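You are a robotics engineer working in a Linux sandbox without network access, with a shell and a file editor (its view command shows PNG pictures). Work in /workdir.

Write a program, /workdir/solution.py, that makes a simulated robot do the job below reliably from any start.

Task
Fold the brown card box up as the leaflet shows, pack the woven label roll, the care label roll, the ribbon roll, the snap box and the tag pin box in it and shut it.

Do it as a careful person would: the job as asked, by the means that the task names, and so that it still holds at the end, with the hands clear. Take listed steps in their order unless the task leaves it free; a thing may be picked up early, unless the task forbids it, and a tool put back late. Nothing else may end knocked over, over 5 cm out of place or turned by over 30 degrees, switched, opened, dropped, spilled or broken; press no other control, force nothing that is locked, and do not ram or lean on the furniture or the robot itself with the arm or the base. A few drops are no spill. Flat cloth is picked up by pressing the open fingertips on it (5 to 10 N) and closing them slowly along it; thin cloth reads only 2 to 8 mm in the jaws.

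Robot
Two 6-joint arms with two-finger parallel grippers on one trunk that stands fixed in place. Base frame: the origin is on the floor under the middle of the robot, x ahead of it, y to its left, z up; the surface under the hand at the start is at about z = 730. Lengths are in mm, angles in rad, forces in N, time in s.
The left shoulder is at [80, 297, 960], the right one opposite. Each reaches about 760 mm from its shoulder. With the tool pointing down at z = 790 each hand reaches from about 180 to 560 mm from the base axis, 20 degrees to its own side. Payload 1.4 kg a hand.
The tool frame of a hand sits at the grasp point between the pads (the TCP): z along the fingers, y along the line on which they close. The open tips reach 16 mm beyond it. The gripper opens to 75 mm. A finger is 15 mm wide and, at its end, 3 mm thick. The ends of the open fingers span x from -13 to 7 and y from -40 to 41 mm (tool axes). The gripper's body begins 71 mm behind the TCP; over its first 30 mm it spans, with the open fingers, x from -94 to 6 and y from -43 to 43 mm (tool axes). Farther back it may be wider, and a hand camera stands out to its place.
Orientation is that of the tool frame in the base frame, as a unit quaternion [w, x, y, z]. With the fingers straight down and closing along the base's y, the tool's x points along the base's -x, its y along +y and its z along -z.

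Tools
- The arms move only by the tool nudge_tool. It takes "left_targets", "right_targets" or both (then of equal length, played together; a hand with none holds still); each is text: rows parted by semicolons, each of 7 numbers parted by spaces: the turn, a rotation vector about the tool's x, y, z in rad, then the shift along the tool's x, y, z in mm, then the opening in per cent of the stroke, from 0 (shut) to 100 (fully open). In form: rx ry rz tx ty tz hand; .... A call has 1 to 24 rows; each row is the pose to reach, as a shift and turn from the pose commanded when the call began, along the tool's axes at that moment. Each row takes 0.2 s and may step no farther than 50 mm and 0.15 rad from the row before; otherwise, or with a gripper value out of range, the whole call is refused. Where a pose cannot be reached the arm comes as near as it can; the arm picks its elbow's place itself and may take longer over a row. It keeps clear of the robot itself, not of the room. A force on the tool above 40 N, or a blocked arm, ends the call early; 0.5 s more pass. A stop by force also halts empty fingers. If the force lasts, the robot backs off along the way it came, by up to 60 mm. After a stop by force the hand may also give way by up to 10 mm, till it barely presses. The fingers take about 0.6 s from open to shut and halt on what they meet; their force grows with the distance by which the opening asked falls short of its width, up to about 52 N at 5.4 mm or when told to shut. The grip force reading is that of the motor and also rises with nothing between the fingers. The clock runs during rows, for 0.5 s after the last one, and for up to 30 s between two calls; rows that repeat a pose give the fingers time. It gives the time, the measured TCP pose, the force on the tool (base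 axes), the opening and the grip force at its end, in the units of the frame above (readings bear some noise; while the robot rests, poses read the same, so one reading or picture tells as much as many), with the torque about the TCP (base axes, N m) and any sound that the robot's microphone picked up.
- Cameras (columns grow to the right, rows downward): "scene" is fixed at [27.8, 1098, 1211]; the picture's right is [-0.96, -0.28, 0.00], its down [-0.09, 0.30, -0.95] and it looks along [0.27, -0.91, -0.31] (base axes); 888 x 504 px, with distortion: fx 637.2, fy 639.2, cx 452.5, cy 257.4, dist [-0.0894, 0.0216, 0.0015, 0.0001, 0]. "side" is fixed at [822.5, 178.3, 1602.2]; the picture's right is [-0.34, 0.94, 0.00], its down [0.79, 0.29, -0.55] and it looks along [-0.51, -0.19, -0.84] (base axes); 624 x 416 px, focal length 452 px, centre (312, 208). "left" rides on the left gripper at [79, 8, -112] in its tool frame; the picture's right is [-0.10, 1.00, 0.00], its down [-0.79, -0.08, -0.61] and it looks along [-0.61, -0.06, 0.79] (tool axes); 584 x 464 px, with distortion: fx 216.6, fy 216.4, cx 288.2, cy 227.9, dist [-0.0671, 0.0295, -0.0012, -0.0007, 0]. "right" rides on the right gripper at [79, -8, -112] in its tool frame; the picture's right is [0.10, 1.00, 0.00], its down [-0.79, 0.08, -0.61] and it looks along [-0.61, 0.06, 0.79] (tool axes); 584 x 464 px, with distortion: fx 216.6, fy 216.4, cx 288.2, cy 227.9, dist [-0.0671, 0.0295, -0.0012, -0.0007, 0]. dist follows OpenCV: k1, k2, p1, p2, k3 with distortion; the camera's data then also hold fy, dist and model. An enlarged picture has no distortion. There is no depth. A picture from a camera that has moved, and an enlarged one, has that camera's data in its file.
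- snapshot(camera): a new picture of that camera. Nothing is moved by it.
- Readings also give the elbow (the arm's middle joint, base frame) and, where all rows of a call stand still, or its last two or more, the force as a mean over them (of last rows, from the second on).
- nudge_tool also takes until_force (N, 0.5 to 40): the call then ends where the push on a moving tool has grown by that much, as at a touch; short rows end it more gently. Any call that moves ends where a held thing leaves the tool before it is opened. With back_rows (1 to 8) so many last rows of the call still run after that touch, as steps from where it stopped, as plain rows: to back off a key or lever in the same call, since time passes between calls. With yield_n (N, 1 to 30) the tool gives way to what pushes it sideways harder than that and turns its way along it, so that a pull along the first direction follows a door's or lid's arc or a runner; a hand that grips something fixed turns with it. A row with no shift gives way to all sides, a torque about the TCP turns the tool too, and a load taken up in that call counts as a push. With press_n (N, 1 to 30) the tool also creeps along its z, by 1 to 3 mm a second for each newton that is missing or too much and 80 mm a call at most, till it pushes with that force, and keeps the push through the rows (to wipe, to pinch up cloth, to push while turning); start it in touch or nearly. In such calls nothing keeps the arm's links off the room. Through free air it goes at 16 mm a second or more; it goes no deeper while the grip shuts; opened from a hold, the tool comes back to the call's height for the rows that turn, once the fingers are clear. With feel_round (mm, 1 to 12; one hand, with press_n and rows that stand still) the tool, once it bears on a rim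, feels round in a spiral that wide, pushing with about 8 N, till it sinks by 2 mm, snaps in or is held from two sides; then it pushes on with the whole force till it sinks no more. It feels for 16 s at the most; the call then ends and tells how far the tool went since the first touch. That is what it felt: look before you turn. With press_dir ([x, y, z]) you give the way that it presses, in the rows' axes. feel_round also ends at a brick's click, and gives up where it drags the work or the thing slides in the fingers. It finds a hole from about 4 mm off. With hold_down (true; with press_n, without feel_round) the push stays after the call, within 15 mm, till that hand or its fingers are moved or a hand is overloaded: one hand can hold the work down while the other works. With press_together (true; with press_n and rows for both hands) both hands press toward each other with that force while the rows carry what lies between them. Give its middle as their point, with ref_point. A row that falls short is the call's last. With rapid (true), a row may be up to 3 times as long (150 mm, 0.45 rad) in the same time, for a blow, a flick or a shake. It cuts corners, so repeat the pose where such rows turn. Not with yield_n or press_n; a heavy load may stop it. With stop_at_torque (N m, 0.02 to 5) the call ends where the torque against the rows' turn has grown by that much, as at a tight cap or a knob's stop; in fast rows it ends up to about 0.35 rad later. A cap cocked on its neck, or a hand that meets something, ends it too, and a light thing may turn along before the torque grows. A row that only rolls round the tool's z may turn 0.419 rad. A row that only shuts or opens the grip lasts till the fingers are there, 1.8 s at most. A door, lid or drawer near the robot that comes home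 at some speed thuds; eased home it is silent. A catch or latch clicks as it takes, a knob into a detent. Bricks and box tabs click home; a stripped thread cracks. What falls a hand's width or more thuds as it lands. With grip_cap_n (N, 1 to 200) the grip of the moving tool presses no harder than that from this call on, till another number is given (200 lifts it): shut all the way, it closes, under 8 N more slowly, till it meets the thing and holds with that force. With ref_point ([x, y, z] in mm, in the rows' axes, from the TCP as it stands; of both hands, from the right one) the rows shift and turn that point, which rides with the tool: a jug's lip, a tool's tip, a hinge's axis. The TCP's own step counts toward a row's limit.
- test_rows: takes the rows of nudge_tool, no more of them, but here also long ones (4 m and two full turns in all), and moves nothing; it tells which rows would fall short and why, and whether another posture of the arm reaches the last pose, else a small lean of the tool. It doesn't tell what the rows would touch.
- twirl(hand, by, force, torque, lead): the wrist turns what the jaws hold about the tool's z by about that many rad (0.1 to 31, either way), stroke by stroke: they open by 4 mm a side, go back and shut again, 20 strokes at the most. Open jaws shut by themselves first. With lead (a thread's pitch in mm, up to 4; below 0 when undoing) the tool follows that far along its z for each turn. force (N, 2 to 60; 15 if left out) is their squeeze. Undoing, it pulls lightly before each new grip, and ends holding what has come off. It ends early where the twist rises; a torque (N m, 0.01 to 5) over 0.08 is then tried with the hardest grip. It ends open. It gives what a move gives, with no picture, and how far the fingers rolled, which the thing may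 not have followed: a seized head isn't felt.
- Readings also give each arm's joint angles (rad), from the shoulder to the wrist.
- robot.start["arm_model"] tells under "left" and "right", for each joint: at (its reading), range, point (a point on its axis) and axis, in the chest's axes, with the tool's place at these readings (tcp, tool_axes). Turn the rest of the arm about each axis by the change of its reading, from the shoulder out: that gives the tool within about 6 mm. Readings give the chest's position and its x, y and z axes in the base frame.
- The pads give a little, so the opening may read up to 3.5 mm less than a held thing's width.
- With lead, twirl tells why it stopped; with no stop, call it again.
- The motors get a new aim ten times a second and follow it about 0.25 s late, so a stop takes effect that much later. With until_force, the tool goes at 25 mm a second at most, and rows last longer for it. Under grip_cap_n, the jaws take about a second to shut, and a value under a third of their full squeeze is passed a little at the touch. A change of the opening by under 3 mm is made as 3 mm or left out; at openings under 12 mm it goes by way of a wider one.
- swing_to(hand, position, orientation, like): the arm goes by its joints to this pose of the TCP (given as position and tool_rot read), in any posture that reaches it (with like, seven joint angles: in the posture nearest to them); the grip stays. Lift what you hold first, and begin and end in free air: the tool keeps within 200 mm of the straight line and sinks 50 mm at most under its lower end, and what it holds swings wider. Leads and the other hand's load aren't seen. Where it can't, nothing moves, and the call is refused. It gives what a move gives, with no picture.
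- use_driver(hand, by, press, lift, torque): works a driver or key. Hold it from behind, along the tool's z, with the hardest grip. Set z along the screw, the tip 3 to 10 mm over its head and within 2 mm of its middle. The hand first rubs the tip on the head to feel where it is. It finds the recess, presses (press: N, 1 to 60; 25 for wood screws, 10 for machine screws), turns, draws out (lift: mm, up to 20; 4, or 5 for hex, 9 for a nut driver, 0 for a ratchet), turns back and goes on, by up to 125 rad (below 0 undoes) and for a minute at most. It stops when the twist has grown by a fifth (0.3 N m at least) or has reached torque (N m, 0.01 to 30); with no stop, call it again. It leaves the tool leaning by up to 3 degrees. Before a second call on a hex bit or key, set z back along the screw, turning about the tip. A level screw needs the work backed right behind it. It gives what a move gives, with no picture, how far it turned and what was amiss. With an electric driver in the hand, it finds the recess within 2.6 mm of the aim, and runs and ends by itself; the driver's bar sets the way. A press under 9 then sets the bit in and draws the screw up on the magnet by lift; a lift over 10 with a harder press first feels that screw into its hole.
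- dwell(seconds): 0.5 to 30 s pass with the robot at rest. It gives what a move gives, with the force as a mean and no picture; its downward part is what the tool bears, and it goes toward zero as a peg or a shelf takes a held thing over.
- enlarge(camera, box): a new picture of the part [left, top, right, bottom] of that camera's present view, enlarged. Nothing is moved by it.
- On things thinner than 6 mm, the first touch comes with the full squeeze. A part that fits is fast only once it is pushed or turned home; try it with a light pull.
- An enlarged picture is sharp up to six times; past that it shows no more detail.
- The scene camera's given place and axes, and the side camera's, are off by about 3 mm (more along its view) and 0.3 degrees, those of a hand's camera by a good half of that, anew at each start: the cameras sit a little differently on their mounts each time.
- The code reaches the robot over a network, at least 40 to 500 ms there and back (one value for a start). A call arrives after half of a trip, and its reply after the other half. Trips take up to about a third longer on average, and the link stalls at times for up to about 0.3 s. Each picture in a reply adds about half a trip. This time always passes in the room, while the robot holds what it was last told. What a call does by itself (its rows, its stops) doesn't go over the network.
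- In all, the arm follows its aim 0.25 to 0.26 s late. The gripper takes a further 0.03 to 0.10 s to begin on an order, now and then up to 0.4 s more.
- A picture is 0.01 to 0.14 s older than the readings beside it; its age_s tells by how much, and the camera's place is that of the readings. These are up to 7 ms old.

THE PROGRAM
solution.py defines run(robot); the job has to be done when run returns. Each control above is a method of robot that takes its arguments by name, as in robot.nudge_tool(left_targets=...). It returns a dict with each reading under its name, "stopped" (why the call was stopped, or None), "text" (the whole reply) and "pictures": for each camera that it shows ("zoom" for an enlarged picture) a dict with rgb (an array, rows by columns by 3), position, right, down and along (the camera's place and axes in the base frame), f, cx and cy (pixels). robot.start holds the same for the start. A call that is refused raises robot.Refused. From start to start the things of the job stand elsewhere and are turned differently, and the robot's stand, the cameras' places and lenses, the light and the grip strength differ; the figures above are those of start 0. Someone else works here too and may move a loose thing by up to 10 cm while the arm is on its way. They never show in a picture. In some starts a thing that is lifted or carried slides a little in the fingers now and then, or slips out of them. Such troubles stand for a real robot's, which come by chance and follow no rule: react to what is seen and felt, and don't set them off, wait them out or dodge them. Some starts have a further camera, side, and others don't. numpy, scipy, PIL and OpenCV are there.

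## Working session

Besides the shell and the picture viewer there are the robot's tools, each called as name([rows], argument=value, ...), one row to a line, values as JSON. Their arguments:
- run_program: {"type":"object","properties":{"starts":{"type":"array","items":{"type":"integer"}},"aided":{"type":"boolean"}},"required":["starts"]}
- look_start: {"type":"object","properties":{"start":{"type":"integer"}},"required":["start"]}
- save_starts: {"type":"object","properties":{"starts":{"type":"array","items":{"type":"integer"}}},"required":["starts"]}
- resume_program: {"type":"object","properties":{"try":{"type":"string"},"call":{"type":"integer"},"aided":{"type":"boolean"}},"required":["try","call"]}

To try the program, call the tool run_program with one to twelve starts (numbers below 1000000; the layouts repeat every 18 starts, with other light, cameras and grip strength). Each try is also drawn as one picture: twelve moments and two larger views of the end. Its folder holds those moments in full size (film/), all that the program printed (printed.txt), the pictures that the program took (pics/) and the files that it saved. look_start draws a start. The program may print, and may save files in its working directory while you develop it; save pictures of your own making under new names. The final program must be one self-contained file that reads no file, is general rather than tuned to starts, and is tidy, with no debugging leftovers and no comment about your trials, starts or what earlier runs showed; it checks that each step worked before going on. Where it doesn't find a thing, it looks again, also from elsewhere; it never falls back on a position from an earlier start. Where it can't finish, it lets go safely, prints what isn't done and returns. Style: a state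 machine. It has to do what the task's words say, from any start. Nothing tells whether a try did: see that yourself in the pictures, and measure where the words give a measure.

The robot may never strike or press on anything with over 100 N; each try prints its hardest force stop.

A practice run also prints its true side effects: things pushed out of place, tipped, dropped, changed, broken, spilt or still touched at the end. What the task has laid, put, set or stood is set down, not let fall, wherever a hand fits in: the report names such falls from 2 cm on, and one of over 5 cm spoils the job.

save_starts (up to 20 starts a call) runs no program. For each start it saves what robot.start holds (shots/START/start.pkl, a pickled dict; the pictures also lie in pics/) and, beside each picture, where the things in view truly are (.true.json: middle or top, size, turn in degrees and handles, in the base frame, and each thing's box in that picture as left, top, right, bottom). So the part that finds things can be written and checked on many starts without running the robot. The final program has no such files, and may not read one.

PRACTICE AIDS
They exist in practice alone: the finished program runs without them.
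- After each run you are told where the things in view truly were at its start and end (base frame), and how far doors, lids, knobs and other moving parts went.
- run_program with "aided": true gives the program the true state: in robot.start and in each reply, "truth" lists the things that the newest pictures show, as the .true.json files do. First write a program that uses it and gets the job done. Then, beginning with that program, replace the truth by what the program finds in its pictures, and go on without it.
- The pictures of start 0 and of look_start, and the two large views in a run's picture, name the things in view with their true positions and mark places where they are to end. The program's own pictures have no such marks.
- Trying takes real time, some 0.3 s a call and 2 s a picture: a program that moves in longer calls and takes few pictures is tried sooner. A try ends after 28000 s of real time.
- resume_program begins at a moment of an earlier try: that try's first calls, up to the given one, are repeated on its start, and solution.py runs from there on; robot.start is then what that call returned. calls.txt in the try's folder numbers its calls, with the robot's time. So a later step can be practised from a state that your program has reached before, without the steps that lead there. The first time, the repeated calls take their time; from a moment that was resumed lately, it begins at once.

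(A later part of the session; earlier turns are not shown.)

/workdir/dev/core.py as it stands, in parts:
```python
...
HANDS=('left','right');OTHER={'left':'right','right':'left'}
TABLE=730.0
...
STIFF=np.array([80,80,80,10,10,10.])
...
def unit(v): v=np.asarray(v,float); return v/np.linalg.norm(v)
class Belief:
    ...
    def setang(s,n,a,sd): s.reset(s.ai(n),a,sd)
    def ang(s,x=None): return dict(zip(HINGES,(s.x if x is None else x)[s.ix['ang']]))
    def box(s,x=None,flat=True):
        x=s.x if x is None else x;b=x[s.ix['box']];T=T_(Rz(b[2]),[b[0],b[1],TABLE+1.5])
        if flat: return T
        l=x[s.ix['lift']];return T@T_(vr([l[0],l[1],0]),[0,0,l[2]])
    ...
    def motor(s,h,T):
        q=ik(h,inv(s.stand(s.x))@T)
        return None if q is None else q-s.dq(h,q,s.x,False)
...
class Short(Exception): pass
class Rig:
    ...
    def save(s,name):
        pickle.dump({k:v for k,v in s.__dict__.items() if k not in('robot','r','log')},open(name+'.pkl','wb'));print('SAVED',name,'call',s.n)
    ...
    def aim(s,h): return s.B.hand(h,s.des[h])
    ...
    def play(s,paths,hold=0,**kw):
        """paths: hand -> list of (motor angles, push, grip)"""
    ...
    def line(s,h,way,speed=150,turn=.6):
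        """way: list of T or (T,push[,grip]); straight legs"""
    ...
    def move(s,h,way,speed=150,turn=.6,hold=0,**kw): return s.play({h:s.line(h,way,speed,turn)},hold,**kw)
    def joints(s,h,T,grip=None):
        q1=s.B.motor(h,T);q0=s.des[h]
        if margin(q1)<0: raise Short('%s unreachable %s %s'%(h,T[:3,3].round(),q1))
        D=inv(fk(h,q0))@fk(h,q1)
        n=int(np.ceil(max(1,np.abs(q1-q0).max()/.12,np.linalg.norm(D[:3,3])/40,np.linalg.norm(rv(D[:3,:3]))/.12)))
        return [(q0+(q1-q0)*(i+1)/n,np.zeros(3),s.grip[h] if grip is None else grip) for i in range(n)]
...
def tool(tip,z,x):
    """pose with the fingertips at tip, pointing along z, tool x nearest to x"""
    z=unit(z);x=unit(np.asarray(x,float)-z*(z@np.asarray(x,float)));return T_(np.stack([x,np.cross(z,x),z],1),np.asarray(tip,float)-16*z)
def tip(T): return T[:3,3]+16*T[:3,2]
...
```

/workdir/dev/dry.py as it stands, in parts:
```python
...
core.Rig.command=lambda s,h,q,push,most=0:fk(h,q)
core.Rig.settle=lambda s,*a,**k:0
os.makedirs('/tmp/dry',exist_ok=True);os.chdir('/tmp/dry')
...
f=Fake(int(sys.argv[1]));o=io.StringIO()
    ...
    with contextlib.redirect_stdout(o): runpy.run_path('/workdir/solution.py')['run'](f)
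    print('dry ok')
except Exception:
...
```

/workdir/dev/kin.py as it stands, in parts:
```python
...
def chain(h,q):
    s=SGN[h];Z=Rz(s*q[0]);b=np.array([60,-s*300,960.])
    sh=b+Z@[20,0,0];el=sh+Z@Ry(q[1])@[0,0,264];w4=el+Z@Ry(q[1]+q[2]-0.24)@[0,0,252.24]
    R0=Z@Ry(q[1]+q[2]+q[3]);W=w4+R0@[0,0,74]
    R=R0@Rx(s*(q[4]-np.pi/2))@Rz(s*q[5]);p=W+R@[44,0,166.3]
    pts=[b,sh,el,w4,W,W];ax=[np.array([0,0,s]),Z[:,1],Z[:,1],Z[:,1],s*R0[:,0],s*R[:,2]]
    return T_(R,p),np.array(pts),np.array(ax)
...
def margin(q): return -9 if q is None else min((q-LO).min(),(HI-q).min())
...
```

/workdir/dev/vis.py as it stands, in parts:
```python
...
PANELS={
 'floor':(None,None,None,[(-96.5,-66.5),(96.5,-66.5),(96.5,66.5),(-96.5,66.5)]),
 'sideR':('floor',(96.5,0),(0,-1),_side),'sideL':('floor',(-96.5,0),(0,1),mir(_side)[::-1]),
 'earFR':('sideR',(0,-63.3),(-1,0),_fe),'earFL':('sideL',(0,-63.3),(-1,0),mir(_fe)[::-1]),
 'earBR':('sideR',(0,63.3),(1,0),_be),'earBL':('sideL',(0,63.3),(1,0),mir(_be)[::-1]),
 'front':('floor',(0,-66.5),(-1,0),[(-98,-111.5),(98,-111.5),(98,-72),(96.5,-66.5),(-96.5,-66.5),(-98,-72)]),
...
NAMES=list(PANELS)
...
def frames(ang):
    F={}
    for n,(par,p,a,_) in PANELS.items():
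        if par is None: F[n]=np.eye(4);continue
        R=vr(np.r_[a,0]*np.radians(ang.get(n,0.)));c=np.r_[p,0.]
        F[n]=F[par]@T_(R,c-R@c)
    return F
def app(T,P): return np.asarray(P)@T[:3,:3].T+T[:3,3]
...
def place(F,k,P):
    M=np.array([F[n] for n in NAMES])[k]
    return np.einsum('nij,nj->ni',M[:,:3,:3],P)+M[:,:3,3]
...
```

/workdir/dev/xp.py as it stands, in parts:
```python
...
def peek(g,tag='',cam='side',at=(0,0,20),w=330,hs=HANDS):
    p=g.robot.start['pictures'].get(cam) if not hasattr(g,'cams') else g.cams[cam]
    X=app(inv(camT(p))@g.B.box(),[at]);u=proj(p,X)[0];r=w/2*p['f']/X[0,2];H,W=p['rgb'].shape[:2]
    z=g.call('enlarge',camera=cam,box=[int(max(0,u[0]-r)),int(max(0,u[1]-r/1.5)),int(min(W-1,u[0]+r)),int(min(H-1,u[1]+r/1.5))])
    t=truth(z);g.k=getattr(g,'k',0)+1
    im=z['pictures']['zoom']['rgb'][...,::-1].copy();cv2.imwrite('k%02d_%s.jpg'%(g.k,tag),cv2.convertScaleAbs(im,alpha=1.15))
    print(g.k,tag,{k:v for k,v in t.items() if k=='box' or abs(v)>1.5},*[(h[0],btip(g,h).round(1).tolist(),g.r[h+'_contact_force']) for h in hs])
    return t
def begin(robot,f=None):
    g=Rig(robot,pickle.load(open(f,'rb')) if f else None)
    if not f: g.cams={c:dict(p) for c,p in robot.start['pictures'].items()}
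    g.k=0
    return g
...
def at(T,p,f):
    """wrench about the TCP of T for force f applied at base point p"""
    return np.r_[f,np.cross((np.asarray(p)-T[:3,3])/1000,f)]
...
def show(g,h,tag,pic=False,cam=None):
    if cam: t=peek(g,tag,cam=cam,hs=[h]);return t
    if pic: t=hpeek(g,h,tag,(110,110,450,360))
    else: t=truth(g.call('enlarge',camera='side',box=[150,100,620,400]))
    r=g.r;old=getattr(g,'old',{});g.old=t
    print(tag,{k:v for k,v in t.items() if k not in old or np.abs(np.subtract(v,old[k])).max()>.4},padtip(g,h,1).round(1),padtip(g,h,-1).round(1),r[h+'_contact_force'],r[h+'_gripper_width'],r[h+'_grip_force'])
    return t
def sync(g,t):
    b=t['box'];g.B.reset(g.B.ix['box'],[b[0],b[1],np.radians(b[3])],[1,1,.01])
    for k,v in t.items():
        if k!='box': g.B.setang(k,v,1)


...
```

```bash
cd /workdir; cat >> dev/xp.py <<'E'

def hinge(g,name,ang=None):
    """frame of a crease in the base frame: x outward along the parent, y along the crease, z the parent's inner normal"""
    par,p,a,P=PANELS[name];F=frames(g.B.ang() if ang is None else ang)[par];a=np.r_[a,0.];u=np.cross([0,0,1.],a)
    P=np.c_[np.array(P,float),np.zeros(len(P))];p=np.r_[p,0.];on=P[np.abs((P-p)@u)<.1]
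    return g.B.box()@F@T_(np.stack([u,-a,[0,0,1.]],1),on.mean(0))
def face(H,a,r,s=0,lat=0,sx=1,off=0):
    """jaws astride a panel at a degrees, TCP r from the crease"""
    a=np.radians(a);d=np.array([np.cos(a),0,np.sin(a)]);n=np.array([-np.sin(a),0,np.cos(a)])
    z=-unit(d+[0,lat,0]);y=sx*n
    return H@T_(np.stack([np.cross(y,z),y,z],1),r*d+[0,s,0]+off*n)
def park(g,h):
    T=g.aim(h).copy();T[2,3]+=70;g.move(h,[T])
    g.play({h:g.joints(h,tool([300,-SGN[h]*330,900],[0,0,-1],[-1,0,0]))})
E
cat > solution.py <<'E'
import sys;sys.path.insert(0,'/workdir/dev')
from xp import *
def run(robot):
    g=begin(robot,'/workdir/runs/026_start4/s1.pkl');h='left'
    park(g,'right');t=show(g,h,'0');sync(g,t)
    H=hinge(g,'sideL');print(H)
    F=lambda a,r,off=0:face(H,a,r,20,.25,1,off)
    g.move(h,[F(88,70,-5),(F(88,70,-5),None,60),F(88,26,-5)],speed=80)
    for a in (90,100,110,120,130):
        g.move(h,[(F(88,26),None,25),(F(88,26),None,0),(F(88,26),None,0),(F(88,26),[0,0,-4],0),(F(a,26),[0,0,-5],0)],speed=60,turn=.4,hold=2,grip_cap_n=40);show(g,h,'a%d'%a)
        g.move(h,[(F(a,28),None,25),(F(90,28),None,70)],hold=2);t=show(g,h,'rest');sync(g,t);H=hinge(g,'sideL')
    g.move(h,[F(90,80)]);g.save('s2')
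E
python3 dev/dry.py 4
```

```text
dry ok
```

resume_program(try="026_start4", call=46, aided=true)

```text
start 4: the program crashed; ended at 96 s after 16 calls; force stops 0; side effects: none; picture: runs/027_start4/film.png
truly, at the start (base frame, mm): brown card box middle [379.0, 28.0, 731.0], turned 177.0 degrees; woven label roll middle [491.0, -284.0, 739.0], turned 12.0 degrees; brown card box inside top [379.0, 26.0, 733.0], turned 177.0 degrees; care label roll middle [602.0, -163.0, 740.0], turned -83.0 degrees; ribbon roll middle [576.0, 24.0, 738.0], turned -171.0 degrees; snap box middle [693.0, 242.0, 740.0], turned 122.0 degrees; tag pin box middle [600.0, 123.0, 740.0], turned -125.0 degrees; brown card box wall top middle [384.0, 143.0, 731.0], turned to -0.0 degrees (shut 90.0, open 0.0); brown card box inner wall middle [386.0, 168.0, 731.0], turned to 0.0 degrees (shut 90.0, open 0.0); brown card box front wall middle [383.0, 117.0, 731.0], turned to -0.0 degrees (shut 90.0, open 0.0); brown card box right front ear middle [264.0, 125.0, 731.0], turned to -0.0 degrees (shut 90.0, open 0.0); brown card box left front ear middle [502.0, 114.0, 731.0], turned to -0.0 degrees (shut 90.0, open 0.0); brown card box right side middle [260.0, 33.0, 731.0], turned to 0.0 degrees (shut 90.0, open 0.0); brown card box left side middle [498.0, 22.0, 731.0], turned to 0.0 degrees (shut 90.0, open 0.0); brown card box back wall middle [375.0, -62.0, 731.0], turned to -0.0 degrees (shut 90.0, open 0.0); brown card box right back ear middle [256.0, -56.0, 731.0], turned to 0.0 degrees (shut 90.0, open 0.0)
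truly, at the end (base frame, mm): brown card box middle [355.0, 17.0, 731.0], turned -177.0 degrees; woven label roll middle [491.0, -284.0, 739.0], turned 12.0 degrees; brown card box inside top [355.0, 15.0, 733.0], turned -177.0 degrees; care label roll middle [602.0, -163.0, 740.0], turned -83.0 degrees; ribbon roll middle [576.0, 24.0, 738.0], turned -171.0 degrees; snap box middle [693.0, 242.0, 740.0], turned 122.0 degrees; tag pin box middle [600.0, 123.0, 740.0], turned -125.0 degrees; brown card box left side middle [459.0, 22.0, 753.0], turned to 69.3 degrees (shut 90.0, open 0.0); brown card box left front ear middle [455.0, 113.0, 753.0], turned to -0.1 degrees (shut 90.0, open 0.0); brown card box left back ear middle [463.0, -67.0, 752.0], turned to -0.2 degrees (shut 90.0, open 0.0); brown card box front wall middle [351.0, 106.0, 732.0], turned to 0.1 degrees (shut 90.0, open 0.0); brown card box wall top middle [350.0, 132.0, 732.0], turned to -0.0 degrees (shut 90.0, open 0.0); brown card box back wall middle [359.0, -72.0, 732.0], turned to 0.0 degrees (shut 90.0, open 0.0); brown card box inner wall middle [348.0, 157.0, 732.0], turned to -0.0 degrees (shut 90.0, open 0.0); brown card box left lid wing middle [471.0, -154.0, 732.0], turned to 0.1 degrees (shut 90.0, open 0.0); brown card box lid flap middle [366.0, -236.0, 731.0], turned to 0.0 degrees (shut 90.0, open 0.0)
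truly, parts that move: brown card box wall top turns from 90 (shut) to 0 (open) degrees: -0 at the start, -0 to -0 on the way, -0 at the end; brown card box inner wall turns from 90 (shut) to 0 (open) degrees: 0 at the start, 0 to 0 on the way, -0 at the end; brown card box front wall turns from 90 (shut) to 0 (open) degrees: -0 at the start, -0 to 0.4 on the way, 0.1 at the end; brown card box right front ear turns from 90 (shut) to 0 (open) degrees: -0 at the start, -0 to -0 on the way, -0 at the end; brown card box left front ear turns from 90 (shut) to 0 (open) degrees: -0 at the start, -0.1 to -0 on the way, -0.1 at the end; brown card box right side turns from 90 (shut) to 0 (open) degrees: 0 at the start, 0 to 0.1 on the way, 0.1 at the end; brown card box left side turns from 90 (shut) to 0 (open) degrees: 0 at the start, 0 to 134.1 on the way, 69.3 at the end; brown card box back wall turns from 90 (shut) to 0 (open) degrees: -0 at the start, -0 to 0.2 on the way, 0 at the end
0 {'box': [375.0, 23.0, 731.0, 178.0, 0], 'inner': -0.0, 'flap': 0.0, 'wingL': 0.0} [-141.2  -35.1   41.9] [-67.  -36.7  50.7] [-4.8, 1.1, 0.1] 74.7 0.1
[[  1.    0.    0.  471.4]
 [ -0.    1.    0.   19.6]
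 [  0.    0.    1.  731.5]
 [  0.    0.    0.    1. ]]
a90 {'box': [375.0, 22.0, 731.0, 178.0, 0], 'sideL': 89.6, 'lid': -0.0} [-96.6 -13.7  11.3] [-94.5 -13.7  11.3] [3.4, 0.1, 3.9] 2.1 52.2
rest {'box': [373.0, 22.0, 731.0, 179.0, 0], 'sideL': 69.6, 'sideR': 0.1} [-119.1  -18.     7.4] [-66.9 -17.6   7.9] [2.0, -1.8, -2.3] 52.2 0.0
a100 {'box': [370.0, 23.0, 731.0, 179.0, 0], 'sideL': 99.2} [-92.1 -15.6   9.3] [-90.  -15.6   9. ] [2.6, -0.9, 4.1] 2.1 51.6
rest {'box': [363.0, 21.0, 732.0, -179.0, 0], 'sideL': 69.6, 'flap': 0.0} [-124.   -19.8   12.7] [-71.8 -19.5  12.6] [-4.5, 1.7, 0.7] 52.2 0.0
a110 {'box': [360.0, 20.0, 731.0, -178.0, 0], 'sideL': 109.1, 'sideR': 0.1} [-90.8 -20.1   7.1] [-88.8 -20.1   6.4] [2.1, 0.8, 3.2] 2.1 52.4
rest {'box': [355.0, 17.0, 731.0, -177.0, 0], 'sideL': 69.3, 'flap': 0.0} [-124.9  -17.2   13.4] [-72.7 -17.1  13.3] [-3.8, 0.5, 0.9] 52.2 0.0
Traceback (most recent call last):
  File "solution.py", line 10, in run
    g.move(h,[(F(88,26),None,25),(F(88,26),None,0),(F(88,26),None,0),(F(88,26),[0,0,-4],0),(F(a,26),[0,0,-5],0)],speed=60,turn=.4,hold=2,grip_cap_n=40);show(g,h,'a%d'%a)
    ~~~~~~^^^^^^^^^^^^^^^^^^^^^^^^^^^^^^^^^^^^^^^^^^^^^^^^^^^^^^^^^^^^^^^^^^^^^^^^^^^^^^^^^^^^^^^^^^^^^^^^^^^^^^^^^^^^^^^^^^^^^^^^^^^^^^^^^^^^^^^^^^^^^
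  File "/workdir/dev/core.py", line 170, in move
    def move(s,h,way,speed=150,turn=.6,hold=0,**kw): return s.play({h:s.line(h,way,speed,turn)},hold,**kw)
                                                                      ~~~~~~^^^^^^^^^^^^^^^^^^
  File "/workdir/dev/core.py", line 166, in line
    if margin(q)<0: raise Short('%s unreachable %s %s'%(h,T[:3,3].round(),q))
                    ^^^^^^^^^^^^^^^^^^^^^^^^^^^^^^^^^^^^^^^^^^^^^^^^^^^^^^^^^
core.Short: left unreachable [437.  41. 754.] [0.5 0.7 1.9 0.2 1.5 2.1]
```

```bash
cd /workdir
cat > dev/plan.py <<'E'
from core import *
from itertools import product
from scipy.spatial.distance import cdist
UP=np.array([0,0,1.])
FINGER=np.array([[0,0,11,5],[-3,1,0,9],[-8,2,-14,12],[-8,4,-32,14],[-30,4,-28,13],[-8,8,-48,17],[-40,8,-48,18],[-72,8,-52,17]],float)
PALM=np.array([[x,y,-70,20] for x in(-78,-55,-32,-8) for y in(-24,0,24)]+[[-44,0,z,30] for z in(-100,-120,-140,-166,-185)]+[[88,0,-122,18]]+[[x,0,-122,8] for x in(0,18,36,54,70)],float)
RADII=np.r_[FINGER[:,3],FINGER[:,3],PALM[:,3],[30]*3,[32]*3,25,[32]*9]
TIPS=np.r_[0:5,8:13]
def balls(h,q,w=0):
    T,P,A=chain(h,q);x0=SGN[h]*A[4];f=FINGER[:,:3]+[0,w/2,0]
    return np.r_[app(T,np.r_[f,f*[1,-1,1],PALM[:,:3]]),P[4]-np.outer([30,45,65],x0),P[3]+np.outer([0,-20,20],A[3]),[(P[3]+P[4])/2-x0*40],P[2]+np.outer(np.linspace(0,.9,9),P[3]-P[2])]
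def shelfgap(C): return np.maximum(C[...,0]-170,C[...,2]-875)-RADII
def armgap(A,B):
    A=np.atleast_3d(A);return min((cdist(a,b)-RADII[:,None]-RADII).min() for a in A for b in B)
def _grid():
    k=[];P=[]
    for i,n in enumerate(NAMES):
        O=np.array(PANELS[n][3],np.float32);lo,hi=O.min(0),O.max(0)
        G=[p for p in product(*[np.linspace(a,b,int((b-a)/12)+2) for a,b in zip(lo,hi)]) if cv2.pointPolygonTest(O,p,True)>-1]
        k+=[i]*len(G);P+=G
    return np.array(k),np.c_[P,np.zeros(len(P))]
GRID=_grid()
def standing(B,ang=None,skip=()):
    P=place(frames(B.ang() if ang is None else ang),*GRID);m=(P[:,2]>6)&~np.isin(GRID[0],[NAMES.index(n) for n in skip])
    return app(B.box(),P[m])
def rate(B,h,keys,obst=None,free=False):
    """score (about mm of slack) and spheres of key poses (T,opening mm)"""
    sc=25;S=[]
    for T,w in keys:
        q=B.motor(h,T);m=margin(q)
        if m<.03: return -99,None
        C=balls(h,q,w);S.append(C);far=np.ones(len(C),bool);far[TIPS]=free
        sc=min(sc,(m-.05)*100,(q[2]-.5)*60,shelfgap(C).min()-5,(C[:,2]-RADII-TABLE)[far].min()-3)
        if obst is not None and len(obst): sc=min(sc,(cdist(C[far],obst).min(1)-RADII[far]).min()*1.5)
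    return sc,np.array(S)
def ranked(B,h,cands,obst=None):
    """cands: (cost, keys, data) -> best first (score, spheres, hand, data)"""
    out=[]
    for cost,keys,data in cands:
        sc,S=rate(B,h,keys,obst)
        if S is not None: out.append((sc-cost,S,h,data,sc))
    return sorted(out,key=lambda o:-o[0])
def pair(workers,holders):
    best=None
    for w in workers[:12]:
        for o in holders[OTHER[w[2]]][:60]:
            base=w[0]+.5*o[0]
            if best and base<=best[0]: break
            gap=armgap(w[1],o[1]);sc=base-max(0,35-gap)*(1 if gap>18 else 3)
            if best is None or sc>best[0]: best=(sc,w,o,gap)
    if best is None: raise Short('no way to place both hands')
    return best
E
cat > dev/ops.py <<'E'
from xp import *
from plan import *
PRESS=22
def inframe(H,p,z,n,w,sx):
    """pose whose one finger has its inner tip edge at p and its pad facing n"""
    z=unit(z);n=unit(np.asarray(n,float)-z*(z@np.asarray(n,float)));y=sx*n
    return H@T_(np.stack([np.cross(y,z),y,z],1),np.asarray(p,float)+n*w/2-16*z)
def lean(B,h,p,out,side,roll):
    """tool rotation at base point p: tilted out / sideways (tangents), rolled from the arm's natural roll"""
    r=unit(np.r_[p[0]-60,p[1]+SGN[h]*300,0]);t=np.cross(UP,r)
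    return tool(p,out*r+side*t-UP,-np.cos(roll)*r-np.sin(roll)*t)
def raised(T,d): T=T.copy();T[2,3]+=d;return T
def backed(T,d): return T@T_(p=[0,0,-d])
def holders(g,spots,obst,hands=HANDS):
    B=g.B;out={h:[] for h in HANDS}
    for h in hands:
        c=[]
        for p,o,sd,ro in product(spots,(0,.25,.5),(-.3,0,.3),(-1.3,-.65,0,.65,1.3)):
            T=lean(B,h,app(B.box(),[*p,1.5]),o,sd,ro);c.append((8*abs(o)+8*abs(sd)+abs(ro),[(T,0)],T))
        out[h]=ranked(B,h,c,obst)
    return out
def clear(g,paths,obst):
    n=max(len(p) for p in paths.values());S={}
    for h in HANDS:
        p=paths.get(h) or [(g.des[h],0,g.grip[h])];S[h]=np.array([balls(h,q,gr*.75) for q,_,gr in p+p[-1:]*(n-len(p))])
        if h in paths:
            C=S[h]
            if shelfgap(C).min()<3 or (C[...,2]-RADII).min()<TABLE+20: return False
            if len(obst) and (cdist(C.reshape(-1,3),obst).min(1).reshape(C.shape[:2])-RADII).min()<5: return False
    return min(armgap([a],[b]) for a,b in zip(S['left'],S['right']))>15
def leg(h,qs,grip):
    out=[]
    for q0,q1 in zip(qs,qs[1:]):
        D=inv(fk(h,q0))@fk(h,q1);n=int(np.ceil(max(1,np.abs(q1-q0).max()/.13,np.linalg.norm(D[:3,3])/42,np.linalg.norm(rv(D[:3,:3]))/.13)))
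        out+=[(q0+(q1-q0)*(i+1)/n,np.zeros(3),grip) for i in range(n)]
    return out
PARK={h:ik(h,tool([290,-SGN[h]*340,950],[0,0,-1],[-1,0,0])) for h in HANDS}
def travel(g,goals):
    """goals: hand -> (pose or None for the parking place, grip)"""
    obst=standing(g.B);routes={}
    for h,(T,gr) in goals.items():
        q0=g.des[h];q1=PARK[h] if T is None else g.B.motor(h,T);R=[[q0,q1]]
        for z in (830,890,970):
            v=[ik(h,raised(fk(h,q),max(0,z-fk(h,q)[2,3]))) for q in (q0,q1)]
            v=[q for q in v if margin(q)>0];R.append([q0]+v+[q1])
        R+=[[q0,PARK[h],q1],[q0]+v[:1]+[PARK[h]]+v[-1:]+[q1]]
        routes[h]=[leg(h,r,gr) for r in R]
    hs=list(routes)
    for combo in sorted(product(*routes.values()),key=lambda c:max(map(len,c))):
        for wait in [None]+(hs if len(hs)>1 else []):
            p=dict(zip(hs,combo))
            if wait: p[wait]=[(g.des[wait],np.zeros(3),g.grip[wait])]*(len(p[OTHER[wait]])*2//3)+p[wait]
            if clear(g,p,obst): return g.play(p)
    print('   no clear route');return g.play({h:r[-1] for h,r in routes.items()})
def hold(g,h,T,counter=(0,0,0)):
    return [(raised(T,3),None,0),(T,None,0),(T,at(T,tip(T),np.array([0,0,-PRESS])+counter),0)]
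def unhold(g,h):
    T=g.aim(h);return [(T,[0,0,-2]),raised(T,8),raised(T,65)]

def side(g,name,hands=HANDS):
    B=g.B;H=hinge(g,name);L=45.2;d=22.8;sg=1 if name=='sideR' else -1
    def anchor(c,t,w,f=0,gr=0,z=1.5,sh=0):
        s,lat,sx=c;t=np.radians(t);T=inframe(H,[-d,s,z],[np.sin(t),lat,-np.cos(t)],[1,0,0],w,sx)
        return (T,at(T,app(H,[-d+sh*w,s,z]),[0,0,-f]),gr)
    def push(c,x,z,f=0,fz=0):
        s,lat,sx=c;T=inframe(H,[x,s,z],[-.12,lat,-1],[-1,0,0],75,-sx)
        return (T,at(T,app(H,[x,s,z]),H[:3,:3]@[-f,0,fz]),100)
    obst=standing(B);work=[]
    for h in hands:
        work+=ranked(B,h,[(25*abs(c[1])+abs(c[0])/20,[(anchor(c,-2,75)[0],75),(anchor(c,16,62)[0],62),(push(c,L+8,0)[0],75),(push(c,-8,36)[0],75),(push(c,25,85)[0],75)],c) for c in product((-35,0,35),(-.45,-.3,-.15,0,.15,.3,.45),(1,-1))],obst)
    work.sort(key=lambda o:-o[0])
    sc,w,o,gap=pair(work,holders(g,[(-sg*x,y) for x in(0,45) for y in(-40,40)],obst,[OTHER[h] for h in hands]));h,c,k,Th=w[2],w[3],o[2],o[3]
    print(name,h,c,'score %.0f %.0f gap %.0f'%(w[4],o[4],gap),app(inv(B.box()),tip(Th)).round(),Th[:3,2].round(2))
    travel(g,{h:(anchor(c,-2.3,75,z=65)[0],100),k:(raised(Th,65),0)})
    g.move(h,[anchor(c,-2.3,75,gr=100,z=10)],speed=80)
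    def width(t):
        for a in np.radians(np.arange(0,130)):
            x,z=d+L*np.cos(a),L*np.sin(a)-3;co,si=np.cos(np.radians(t)),np.sin(np.radians(t))
            if z*co-x*si>=0: return x*co+z*si
    g.move(h,[anchor(c,-2.3,75,gr=100)]+[anchor(c,-2.3,75,PRESS,100,sh=.1)]*2+[anchor(c,-2.3,d+L,PRESS,sh=.1)]*5,speed=40,grip_cap_n=15);show(g,h,'pinch')
    d=g.r[h+'_gripper_width']-L
    way=[anchor(c,t,width(t),PRESS) for t in np.linspace(-2.3,17,9)[1:]];f=way[-1]
    g.move(h,way+[f,f,(f[0],f[1],100),(f[0],f[1]/2,100),anchor(c,17,75,5,100),anchor(c,17,75,0,100,z=10)],turn=.3,speed=60);show(g,h,'creased')
    g.play({h:g.line(h,[push(c,L+10,16),push(c,L+8,6),push(c,L+8,0,0,-1)],speed=50),k:g.line(k,hold(g,k,Th),speed=80)},hold=1)
    way=[push(c,L,0,6)]+[push(c,L*np.cos(a)+1.5*np.sin(a),L*np.sin(min(a,1.2))-8,6,2*np.cos(a)) for a in np.radians(np.arange(15,91,5))]
    g.play({h:g.line(h,way,speed=30),k:g.line(k,[hold(g,k,Th,H[:3,0]*3)[-1]])});show(g,h,'pushed')
    g.move(h,[push(c,22,42),push(c,25,85)],speed=80);g.move(k,unhold(g,k))
    t=show(g,h,'rest');sync(g,t)

def fingerhull(depth):
    return np.array([[x,y*(2+.14*dd),-dd] for dd in (0,depth) for x in (6,-6-.85*dd) for y in (1,-1)])
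def ear(g,name,hands=HANDS):
    B=g.B;H=hinge(g,name);r=38 if 'F' in name else 33;down=-np.sign(H[2,1])
    def P(R,a,f=0,gap=0):
        a=np.radians(a);d=H[:3,:3]@[np.cos(a),0,np.sin(a)];n=H[:3,:3]@[-np.sin(a),0,np.cos(a)]
        p=H[:3,3]+r*d-n*((fingerhull(22)@R.T@n).max()+1.5+gap);T=T_(R,p-16*R[:,2])
        return (T,at(T,p,n*f),0)
    obst=standing(B,skip=[name]);work=[];mid=app(H,[25,0,25])
    for h in hands:
        c=[]
        for o,sd,ro in product((0,.25,.5),(-.3,0,.3),(-1.6,-1.1,-.55,0,.55,1.1,1.6)):
            R=lean(B,h,mid,o,sd,ro)[:3,:3];slope=max(0,-(R[:,0]@H[:3,2]),R[:,0]@H[:3,0])
            c.append((10*o+10*abs(sd)+8*slope,[(P(R,0,gap=10)[0],0),(P(R,55)[0],0),(P(R,110)[0],0),(raised(P(R,0,gap=10)[0],55),0)],R))
        work+=ranked(B,h,c,obst)
    work.sort(key=lambda o:-o[0]);sx=1 if name[-1]=='R' else -1;sy=-1 if 'F' in name else 1
    sc,w,o,gap=pair(work,holders(g,[(-sx*x,-sy*y) for x in(0,40) for y in(0,35)],standing(B),[OTHER[h] for h in hands]));h,R,k,Th=w[2],w[3],o[2],o[3]
    print(name,h,R[:,0].round(2),R[:,2].round(2),'score %.0f %.0f gap %.0f'%(w[4],o[4],gap),app(inv(B.box()),tip(Th)).round(),Th[:3,2].round(2))
    travel(g,{h:(raised(P(R,0,gap=10)[0],55),0),k:(raised(Th,65),0)})
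    g.play({h:g.line(h,[P(R,0,gap=10)],speed=80),k:g.line(k,hold(g,k,Th),speed=80)})
    g.move(h,[P(R,a,2.5) for a in range(0,111,10)],speed=50,hold=1);show(g,h,'pushed')
    T=P(R,65)[0];g.move(h,[P(R,85,1),T,raised(T,55)],speed=80);g.move(k,unhold(g,k))
    t=show(g,h,'rest');sync(g,t)
E
cat > solution.py <<'E'
import sys;sys.path.insert(0,'/workdir/dev')
from ops import *
def run(robot):
    g=begin(robot,'/workdir/runs/011_start4/s0.pkl')
    side(g,'sideL');side(g,'sideR');g.save('sides')
    for e in ('earFL','earFR','earBL','earBR'): ear(g,e)
    g.save('ears');peek(g,'ears')
E
cat > /tmp/p.py <<'E'
import re
s=open('/workdir/dev/dry.py').read()
s=s.replace("    print('dry ok')","    print('\\n'.join(l for l in o.getvalue().split('\\n') if 'score' in l or 'route' in l));print('dry ok')")
s=s.replace("core.Rig.settle=","import xp\ndef _sync(g,t): pass\nxp.sync=_sync\ncore.Rig.settle=")
open('/workdir/dev/dry.py','w').write(s)
s=open('/workdir/dev/ops.py').read()
s=s.replace("    t=show(g,h,'rest');sync(g,t)","    B.setang(name,70,2);t=show(g,h,'rest');sync(g,t)")
s=s.replace("d=g.r[h+'_gripper_width']-L","d=float(np.clip(g.r[h+'_gripper_width']-L,15,28))")
open('/workdir/dev/ops.py','w').write(s)
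E
python3 /tmp/p.py; time python3 dev/dry.py 4
```

```text
sideL left (35, -0.45, 1) score 25 25 gap 40 [45. 40.  2.] [ 0.2  0.2 -1. ]
sideR left (-35, 0.15, -1) score 20 25 gap 24 [-45.  40.   2.] [-0.2  0.2 -1. ]
earFL left [-0.4 -0.9  0. ] [ 0.  0. -1.] score 25 25 gap 48 [40. 35.  2.] [ 0.  0. -1.]
earFR left [-0.6 -0.8  0.3] [-0.2 -0.2 -1. ] score 25 25 gap 40 [-40.  35.   2.] [ 0.  0. -1.]
earBL right [-0.5  0.9  0. ] [ 0.  0. -1.] score 25 25 gap 49 [40.  0.  2.] [ 0.2  0.2 -1. ]
earBR right [-0.2 -0.9 -0.3] [-0.   0.4 -0.9] score 25 25 gap 42 [ -0. -35.   2.] [ 0.  -0.4 -0.9]
   no clear route
dry ok
real	0m4.219s
user	0m4.219s
sys	0m0.092s
```

```bash
cd /workdir; sed -i 's/(25\*abs(c\[1\])+abs(c\[0\])\/20/(110*c[1]**2+abs(c[0])\/20/' dev/ops.py; python3 dev/dry.py 4
```

```text
sideL left (35, -0.3, 1) score 21 25 gap 34 [45. 40.  2.] [ 0.2  0.2 -1. ]
sideR left (-35, 0.15, -1) score 20 25 gap 24 [-45.  40.   2.] [-0.2  0.2 -1. ]
earFL left [-0.4 -0.9  0. ] [ 0.  0. -1.] score 25 25 gap 48 [40. 35.  2.] [ 0.  0. -1.]
earFR left [-0.6 -0.8  0.3] [-0.2 -0.2 -1. ] score 25 25 gap 40 [-40.  35.   2.] [ 0.  0. -1.]
earBL right [-0.5  0.9  0. ] [ 0.  0. -1.] score 25 25 gap 49 [40.  0.  2.] [ 0.2  0.2 -1. ]
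earBR right [-0.2 -0.9 -0.3] [-0.   0.4 -0.9] score 25 25 gap 42 [ -0. -35.   2.] [ 0.  -0.4 -0.9]
   no clear route
dry ok
```

resume_program(try="011_start4", call=15, aided=true)

```text
start 4: the program crashed; ended at 33 s after 3 calls; force stops 0; side effects: trims box is still touched; picture: runs/028_start4/film.png
truly, at the start (base frame, mm): brown card box middle [379.0, 28.0, 731.0], turned 177.0 degrees; woven label roll middle [491.0, -284.0, 739.0], turned 12.0 degrees; brown card box inside top [379.0, 26.0, 733.0], turned 177.0 degrees; care label roll middle [602.0, -163.0, 740.0], turned -83.0 degrees; ribbon roll middle [576.0, 24.0, 738.0], turned -171.0 degrees; snap box middle [693.0, 242.0, 740.0], turned 122.0 degrees; tag pin box middle [600.0, 123.0, 740.0], turned -125.0 degrees; brown card box wall top middle [384.0, 143.0, 731.0], turned to -0.0 degrees (shut 90.0, open 0.0); brown card box inner wall middle [386.0, 168.0, 731.0], turned to 0.0 degrees (shut 90.0, open 0.0); brown card box front wall middle [383.0, 117.0, 731.0], turned to -0.0 degrees (shut 90.0, open 0.0); brown card box right front ear middle [264.0, 125.0, 731.0], turned to -0.0 degrees (shut 90.0, open 0.0); brown card box left front ear middle [502.0, 114.0, 731.0], turned to -0.0 degrees (shut 90.0, open 0.0); brown card box right side middle [260.0, 33.0, 731.0], turned to 0.0 degrees (shut 90.0, open 0.0); brown card box left side middle [498.0, 22.0, 731.0], turned to 0.0 degrees (shut 90.0, open 0.0); brown card box back wall middle [375.0, -62.0, 731.0], turned to -0.0 degrees (shut 90.0, open 0.0); brown card box right back ear middle [256.0, -56.0, 731.0], turned to 0.0 degrees (shut 90.0, open 0.0)
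truly, at the end (base frame, mm): brown card box middle [379.0, 28.0, 731.0], turned 177.0 degrees; woven label roll middle [491.0, -284.0, 739.0], turned 12.0 degrees; brown card box inside top [379.0, 26.0, 733.0], turned 177.0 degrees; care label roll middle [602.0, -163.0, 740.0], turned -83.0 degrees; ribbon roll middle [576.0, 24.0, 738.0], turned -171.0 degrees; snap box middle [693.0, 242.0, 740.0], turned 122.0 degrees; tag pin box middle [600.0, 123.0, 740.0], turned -125.0 degrees; brown card box left side middle [498.0, 22.0, 731.0], turned to 0.0 degrees (shut 90.0, open 0.0); brown card box left front ear middle [502.0, 114.0, 731.0], turned to 0.0 degrees (shut 90.0, open 0.0); brown card box back wall middle [375.0, -62.0, 731.0], turned to 0.0 degrees (shut 90.0, open 0.0); brown card box right back ear middle [256.0, -56.0, 732.0], turned to -0.0 degrees (shut 90.0, open 0.0); brown card box right side middle [260.0, 33.0, 732.0], turned to -0.0 degrees (shut 90.0, open 0.0); brown card box front wall middle [383.0, 117.0, 731.0], turned to 0.0 degrees (shut 90.0, open 0.0); brown card box left back ear middle [494.0, -67.0, 731.0], turned to 0.0 degrees (shut 90.0, open 0.0); brown card box wall top middle [384.0, 143.0, 732.0], turned to 0.0 degrees (shut 90.0, open 0.0); brown card box inner wall middle [386.0, 168.0, 732.0], turned to -0.0 degrees (shut 90.0, open 0.0)
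truly, parts that move: brown card box wall top turns from 90 (shut) to 0 (open) degrees: -0 at the start, -0 to -0 on the way, 0 at the end; brown card box inner wall turns from 90 (shut) to 0 (open) degrees: 0 at the start, 0 to 0 on the way, -0 at the end; brown card box front wall turns from 90 (shut) to 0 (open) degrees: -0 at the start, -0 to -0 on the way, 0 at the end; brown card box right front ear turns from 90 (shut) to 0 (open) degrees: -0 at the start, -0 to -0 on the way, -0 at the end; brown card box left front ear turns from 90 (shut) to 0 (open) degrees: -0 at the start, -0 to -0 on the way, 0 at the end; brown card box right side turns from 90 (shut) to 0 (open) degrees: 0 at the start, 0 to 0 on the way, -0 at the end; brown card box left side turns from 90 (shut) to 0 (open) degrees: 0 at the start, 0 to 0 on the way, 0 at the end; brown card box back wall turns from 90 (shut) to 0 (open) degrees: -0 at the start, -0 to -0 on the way, 0 at the end
sideL left (35, -0.3, 1) score 21 25 gap 34 [45. 40.  2.] [ 0.2  0.2 -1. ]
   ! 18 ['left hand out of reach, approached as far as the arm can: row 6 (row 6: the arm would meet the other arm; short by 6.0 mm and 0.017 rad)']
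Traceback (most recent call last):
  File "solution.py", line 5, in run
    side(g,'sideL');side(g,'sideR');g.save('sides')
    ~~~~^^^^^^^^^^^
  File "/workdir/dev/ops.py", line 80, in side
    g.move(h,[anchor(c,-2.3,75,gr=100)]+[anchor(c,-2.3,75,PRESS,100,sh=.1)]*2+[anchor(c,-2.3,d+L,PRESS,sh=.1)]*5,speed=40,grip_cap_n=15);show(g,h,'pinch')
    ~~~~~~^^^^^^^^^^^^^^^^^^^^^^^^^^^^^^^^^^^^^^^^^^^^^^^^^^^^^^^^^^^^^^^^^^^^^^^^^^^^^^^^^^^^^^^^^^^^^^^^^^^^^^^^^^^^^^^^^^^^^^^^^^^^^^
  File "/workdir/dev/core.py", line 170, in move
    def move(s,h,way,speed=150,turn=.6,hold=0,**kw): return s.play({h:s.line(h,way,speed,turn)},hold,**kw)
                                                            ~~~~~~^^^^^^^^^^^^^^^^^^^^^^^^^^^^^^^^^^^^^^^^
  File "/workdir/dev/core.py", line 156, in play
    return s.send(poses,grips,**kw)
           ~~~~~~^^^^^^^^^^^^^^^^^^
  File "/workdir/dev/core.py", line 140, in send
    if r['stopped'] or any('out of reach' in k for k in r): raise Short(str(odd))
                                                            ^^^^^^^^^^^^^^^^^^^^^
core.Short: ['left hand out of reach, approached as far as the arm can: row 6 (row 6: the arm would meet the other arm; short by 6.0 mm and 0.017 rad)']
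```

```bash
cd /workdir; cat > /tmp/p.py <<'E'
s=open('/workdir/dev/plan.py').read()
s=s.replace('''    for T,w in keys:
        q=B.motor(h,T);m=margin(q)
        if m<.03: return -99,None
''','''    for T,w,*f in keys:
        q=B.motor(h,T);m=margin(q)
        if m<.03: return -99,None
        if f:
            J=jac(h,q);qc=q+(J[:3].T@f[0][:3]/1000+J[3:].T@f[0][3:])/STIFF;S.append(balls(h,qc,w))
            sc=min(sc,margin(qc)*100,shelfgap(S[-1]).min()-5,(.27-np.abs(qc-q).max())*300)
''')
open('/workdir/dev/plan.py','w').write(s)
s=open('/workdir/dev/ops.py').read()
s=s.replace("[(T,0)],T))","[(T,0,at(T,tip(T),[0,0,-PRESS])),(raised(T,65),0)],T))")
s=s.replace("[(anchor(c,-2,75)[0],75),(anchor(c,16,62)[0],62),(push(c,L+8,0)[0],75),(push(c,-8,36)[0],75),(push(c,25,85)[0],75)]","[key(anchor(c,-2,75,PRESS),75),key(anchor(c,16,62,PRESS),62),(push(c,L+8,0)[0],75),key(push(c,-4,36,6),75),(push(c,25,85)[0],75)]")
s=s.replace("def holders(","def key(way,w): return (way[0],w,way[1])\ndef holders(")
s=s.replace("(P(R,55)[0],0),(P(R,110)[0],0)","(P(R,55)[0],0),key(P(R,110,2.5),0)")
open('/workdir/dev/ops.py','w').write(s)
E
python3 /tmp/p.py; time python3 dev/dry.py 4
```

```text
sideL left (35, -0.3, -1) score 7 25 gap 8 [45. 40.  2.] [ 0.2  0.2 -1. ]
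sideR left (-35, 0, -1) score -3 25 gap -5 [-45.  40.   2.] [ 0.   0.4 -0.9]
earFL left [-0.4 -0.9  0. ] [ 0.  0. -1.] score 25 25 gap 39 [40. 35.  2.] [ 0.2 -0.2 -1. ]
earFR left [-0.6 -0.8  0.3] [-0.2 -0.2 -1. ] score 25 25 gap 37 [-40.  35.   2.] [ 0.2  0.1 -1. ]
   no clear route
earBL right [-0.5  0.9  0. ] [ 0.  0. -1.] score 25 25 gap 33 [40.  0.  2.] [ 0.2 -0.2 -1. ]
earBR right [-0.2 -0.9 -0.3] [-0.   0.4 -0.9] score 25 25 gap 25 [-40.   0.   2.] [ 0.  -0.4 -0.9]
dry ok
real	0m4.365s
user	0m4.512s
sys	0m0.052s
```

```bash
cd /workdir; cat > /tmp/p.py <<'E'
s=open('/workdir/dev/plan.py').read()
s=s.replace("def ranked(B,h,cands,obst=None):","def ranked(B,h,cands,obst=None,alone=0):").replace("out.append((sc-cost,S,h,data,sc))","out.append((sc-cost,S[alone:],h,data,sc))")
open('/workdir/dev/plan.py','w').write(s)
s=open('/workdir/dev/ops.py').read()
s=s.replace("(1,-1))],obst)","(1,-1))],obst,4)")
s=s.replace("travel(g,{h:(anchor(c,-2.3,75,z=65)[0],100),k:(raised(Th,65),0)})","travel(g,{h:(anchor(c,-2.3,75,z=65)[0],100),k:(None,0)})")
s=s.replace("    g.play({h:g.line(h,[push(c,L+10,16),push(c,L+8,6),push(c,L+8,0,0,-1)],speed=50),k:","    g.move(h,[push(c,L+10,16)]);travel(g,{k:(raised(Th,65),0)})\n    g.play({h:g.line(h,[push(c,L+8,6),push(c,L+8,0,0,-1)],speed=50),k:")
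open('/workdir/dev/ops.py','w').write(s)
E
python3 /tmp/p.py; time python3 dev/dry.py 4
```

```text
sideL left (35, -0.3, -1) score 7 25 gap 8 [45. 40.  2.] [ 0.2  0.2 -1. ]
sideR left (-35, 0, -1) score -3 25 gap 0 [-45.  40.   2.] [ 0.   0.4 -0.9]
earFL left [-0.4 -0.9  0. ] [ 0.  0. -1.] score 25 25 gap 39 [40. 35.  2.] [ 0.2 -0.2 -1. ]
earFR left [-0.6 -0.8  0.3] [-0.2 -0.2 -1. ] score 25 25 gap 37 [-40.  35.   2.] [ 0.2  0.1 -1. ]
   no clear route
earBL right [-0.5  0.9  0. ] [ 0.  0. -1.] score 25 25 gap 33 [40.  0.  2.] [ 0.2 -0.2 -1. ]
earBR right [-0.2 -0.9 -0.3] [-0.   0.4 -0.9] score 25 25 gap 25 [-40.   0.   2.] [ 0.  -0.4 -0.9]
dry ok
real	0m5.326s
user	0m5.451s
sys	0m0.060s
```

```bash
cd /workdir; cat > /tmp/q.py <<'E'
import sys;sys.path.insert(0,'/workdir/dev')
from ops import *
np.set_printoptions(precision=2)
st=pickle.load(open('runs/011_start4/s0.pkl','rb'));B=st['B']
class G: pass
g=G();g.B=B
for name in('sideL','sideR'):
  H=hinge(g,name);d=22.8
  for h in HANDS:
   for sx in(1,-1):
    for lat in(-.3,0,.3):
      o=[]
      for t,w in((-2,75),(16,62)):
        t=np.radians(t);T=inframe(H,[-d,0,1.5],[np.sin(t),lat,-np.cos(t)],[1,0,0],w,sx);f=at(T,app(H,[-d,0,1.5]),[0,0,-22])
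        q=B.motor(h,T)
        if margin(q)<0: o.append('unreach');continue
        J=jac(h,q);dq=(J[:3].T@f[:3]/1000+J[3:].T@f[3:])/STIFF
        o.append('m%.2f mc%.2f dq%.2f(%d) sh%.0f/%.0f'%(margin(q),margin(q+dq),np.abs(dq).max(),np.abs(dq).argmax()+1,shelfgap(balls(h,q,w)).min(),shelfgap(balls(h,q+dq,w)).min()))
      if o!=['unreach']*2: print(name,h,sx,lat,o)
E
python3 /tmp/q.py
```

```text
sideL left 1 -0.3 ['m0.59 mc0.65 dq0.13(2) sh138/114', 'm1.09 mc1.06 dq0.13(2) sh143/122']
sideL left 1 0 ['unreach', 'm0.86 mc0.85 dq0.13(2) sh140/109']
sideL left 1 0.3 ['unreach', 'm0.38 mc0.49 dq0.18(5) sh97/75']
sideL left -1 -0.3 ['m0.15 mc0.17 dq0.23(5) sh151/130', 'm0.04 mc0.09 dq0.17(4) sh144/129']
sideL left -1 0 ['m0.07 mc0.06 dq0.13(5) sh140/121', 'm0.02 mc0.04 dq0.13(2) sh144/128']
sideL right -1 0 ['unreach', 'm0.69 mc0.68 dq0.14(2) sh123/93']
sideL right -1 0.3 ['m0.56 mc0.58 dq0.14(2) sh123/96', 'm1.11 mc0.98 dq0.14(2) sh140/116']
sideR left 1 0.3 ['unreach', 'm0.04 mc-0.00 dq0.21(5) sh69/41']
sideR left -1 -0.3 ['m0.61 mc0.78 dq0.18(5) sh28/10', 'm0.26 mc0.53 dq0.26(4) sh63/65']
sideR left -1 0 ['m0.98 mc1.01 dq0.13(5) sh29/1', 'm0.61 mc0.74 dq0.14(4) sh66/60']
sideR left -1 0.3 ['m0.89 mc0.83 dq0.12(4) sh31/-11', 'm0.93 mc0.94 dq0.09(2) sh66/49']
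sideR right 1 -0.3 ['m1.12 mc1.05 dq0.13(4) sh31/-13', 'm0.96 mc0.94 dq0.11(2) sh65/41']
sideR right 1 0 ['m0.86 mc0.88 dq0.13(5) sh30/1', 'm0.53 mc0.65 dq0.11(4) sh66/58']
sideR right 1 0.3 ['m0.39 mc0.57 dq0.18(4) sh30/13', 'unreach']
```

```bash
cd /workdir; cat > /tmp/p.py <<'E'
s=open('/workdir/dev/plan.py').read()
s=s.replace("[OTHER[w[2]]][:60]","[OTHER[w[2]]]")
s=s.replace("    A=np.atleast_3d(A);return min((cdist(a,b)-RADII[:,None]-RADII).min() for a in A for b in B)","    n=len(RADII);return (cdist(np.reshape(A,(-1,3)),np.reshape(B,(-1,3))).reshape(len(A),n,len(B),n).min((0,2))-RADII[:,None]-RADII).min()")
open('/workdir/dev/plan.py','w').write(s)
s=open('/workdir/dev/ops.py').read()
s=s.replace("product(spots,(0,.25,.5),(-.3,0,.3),","product(spots,(0,.25,.5),SGN[h]*np.array([-.25,0,.25,.5]),")
s=s.replace("return (T,at(T,app(H,[-d+sh*w,s,z]),[0,0,-f]),gr)","return (T,at(T,app(H,[-d+sh*w,s,z]),H[:3,:3]@[-f*.16*(gr==0),0,-f]),gr)")
open('/workdir/dev/ops.py','w').write(s)
E
python3 /tmp/p.py; time python3 dev/dry.py 4
```

```text
sideL left (35, -0.15, -1) score 6 18 gap 36 [45. 40.  2.] [ 0.2  0.2 -1. ]
sideR left (-35, 0, -1) score 13 4 gap 19 [-45.  40.   2.] [-0.3  0.3 -0.9]
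earFL left [-0.4 -0.9  0. ] [ 0.  0. -1.] score 25 25 gap 35 [40. 35.  2.] [ 0.2 -0.2 -1. ]
earFR left [-0.6 -0.8  0.3] [-0.2 -0.2 -1. ] score 25 25 gap 36 [-0. 35.  2.] [-0.2  0.2 -1. ]
   no clear route
earBL right [-0.5  0.9  0. ] [ 0.  0. -1.] score 25 25 gap 39 [40.  0.  2.] [ 0.3  0.  -0.9]
earBR right [-0.2 -0.9 -0.3] [-0.   0.4 -0.9] score 25 25 gap 40 [-40.   0.   2.] [-0.3 -0.3 -0.9]
dry ok
real	0m6.612s
user	0m6.720s
sys	0m0.078s
```

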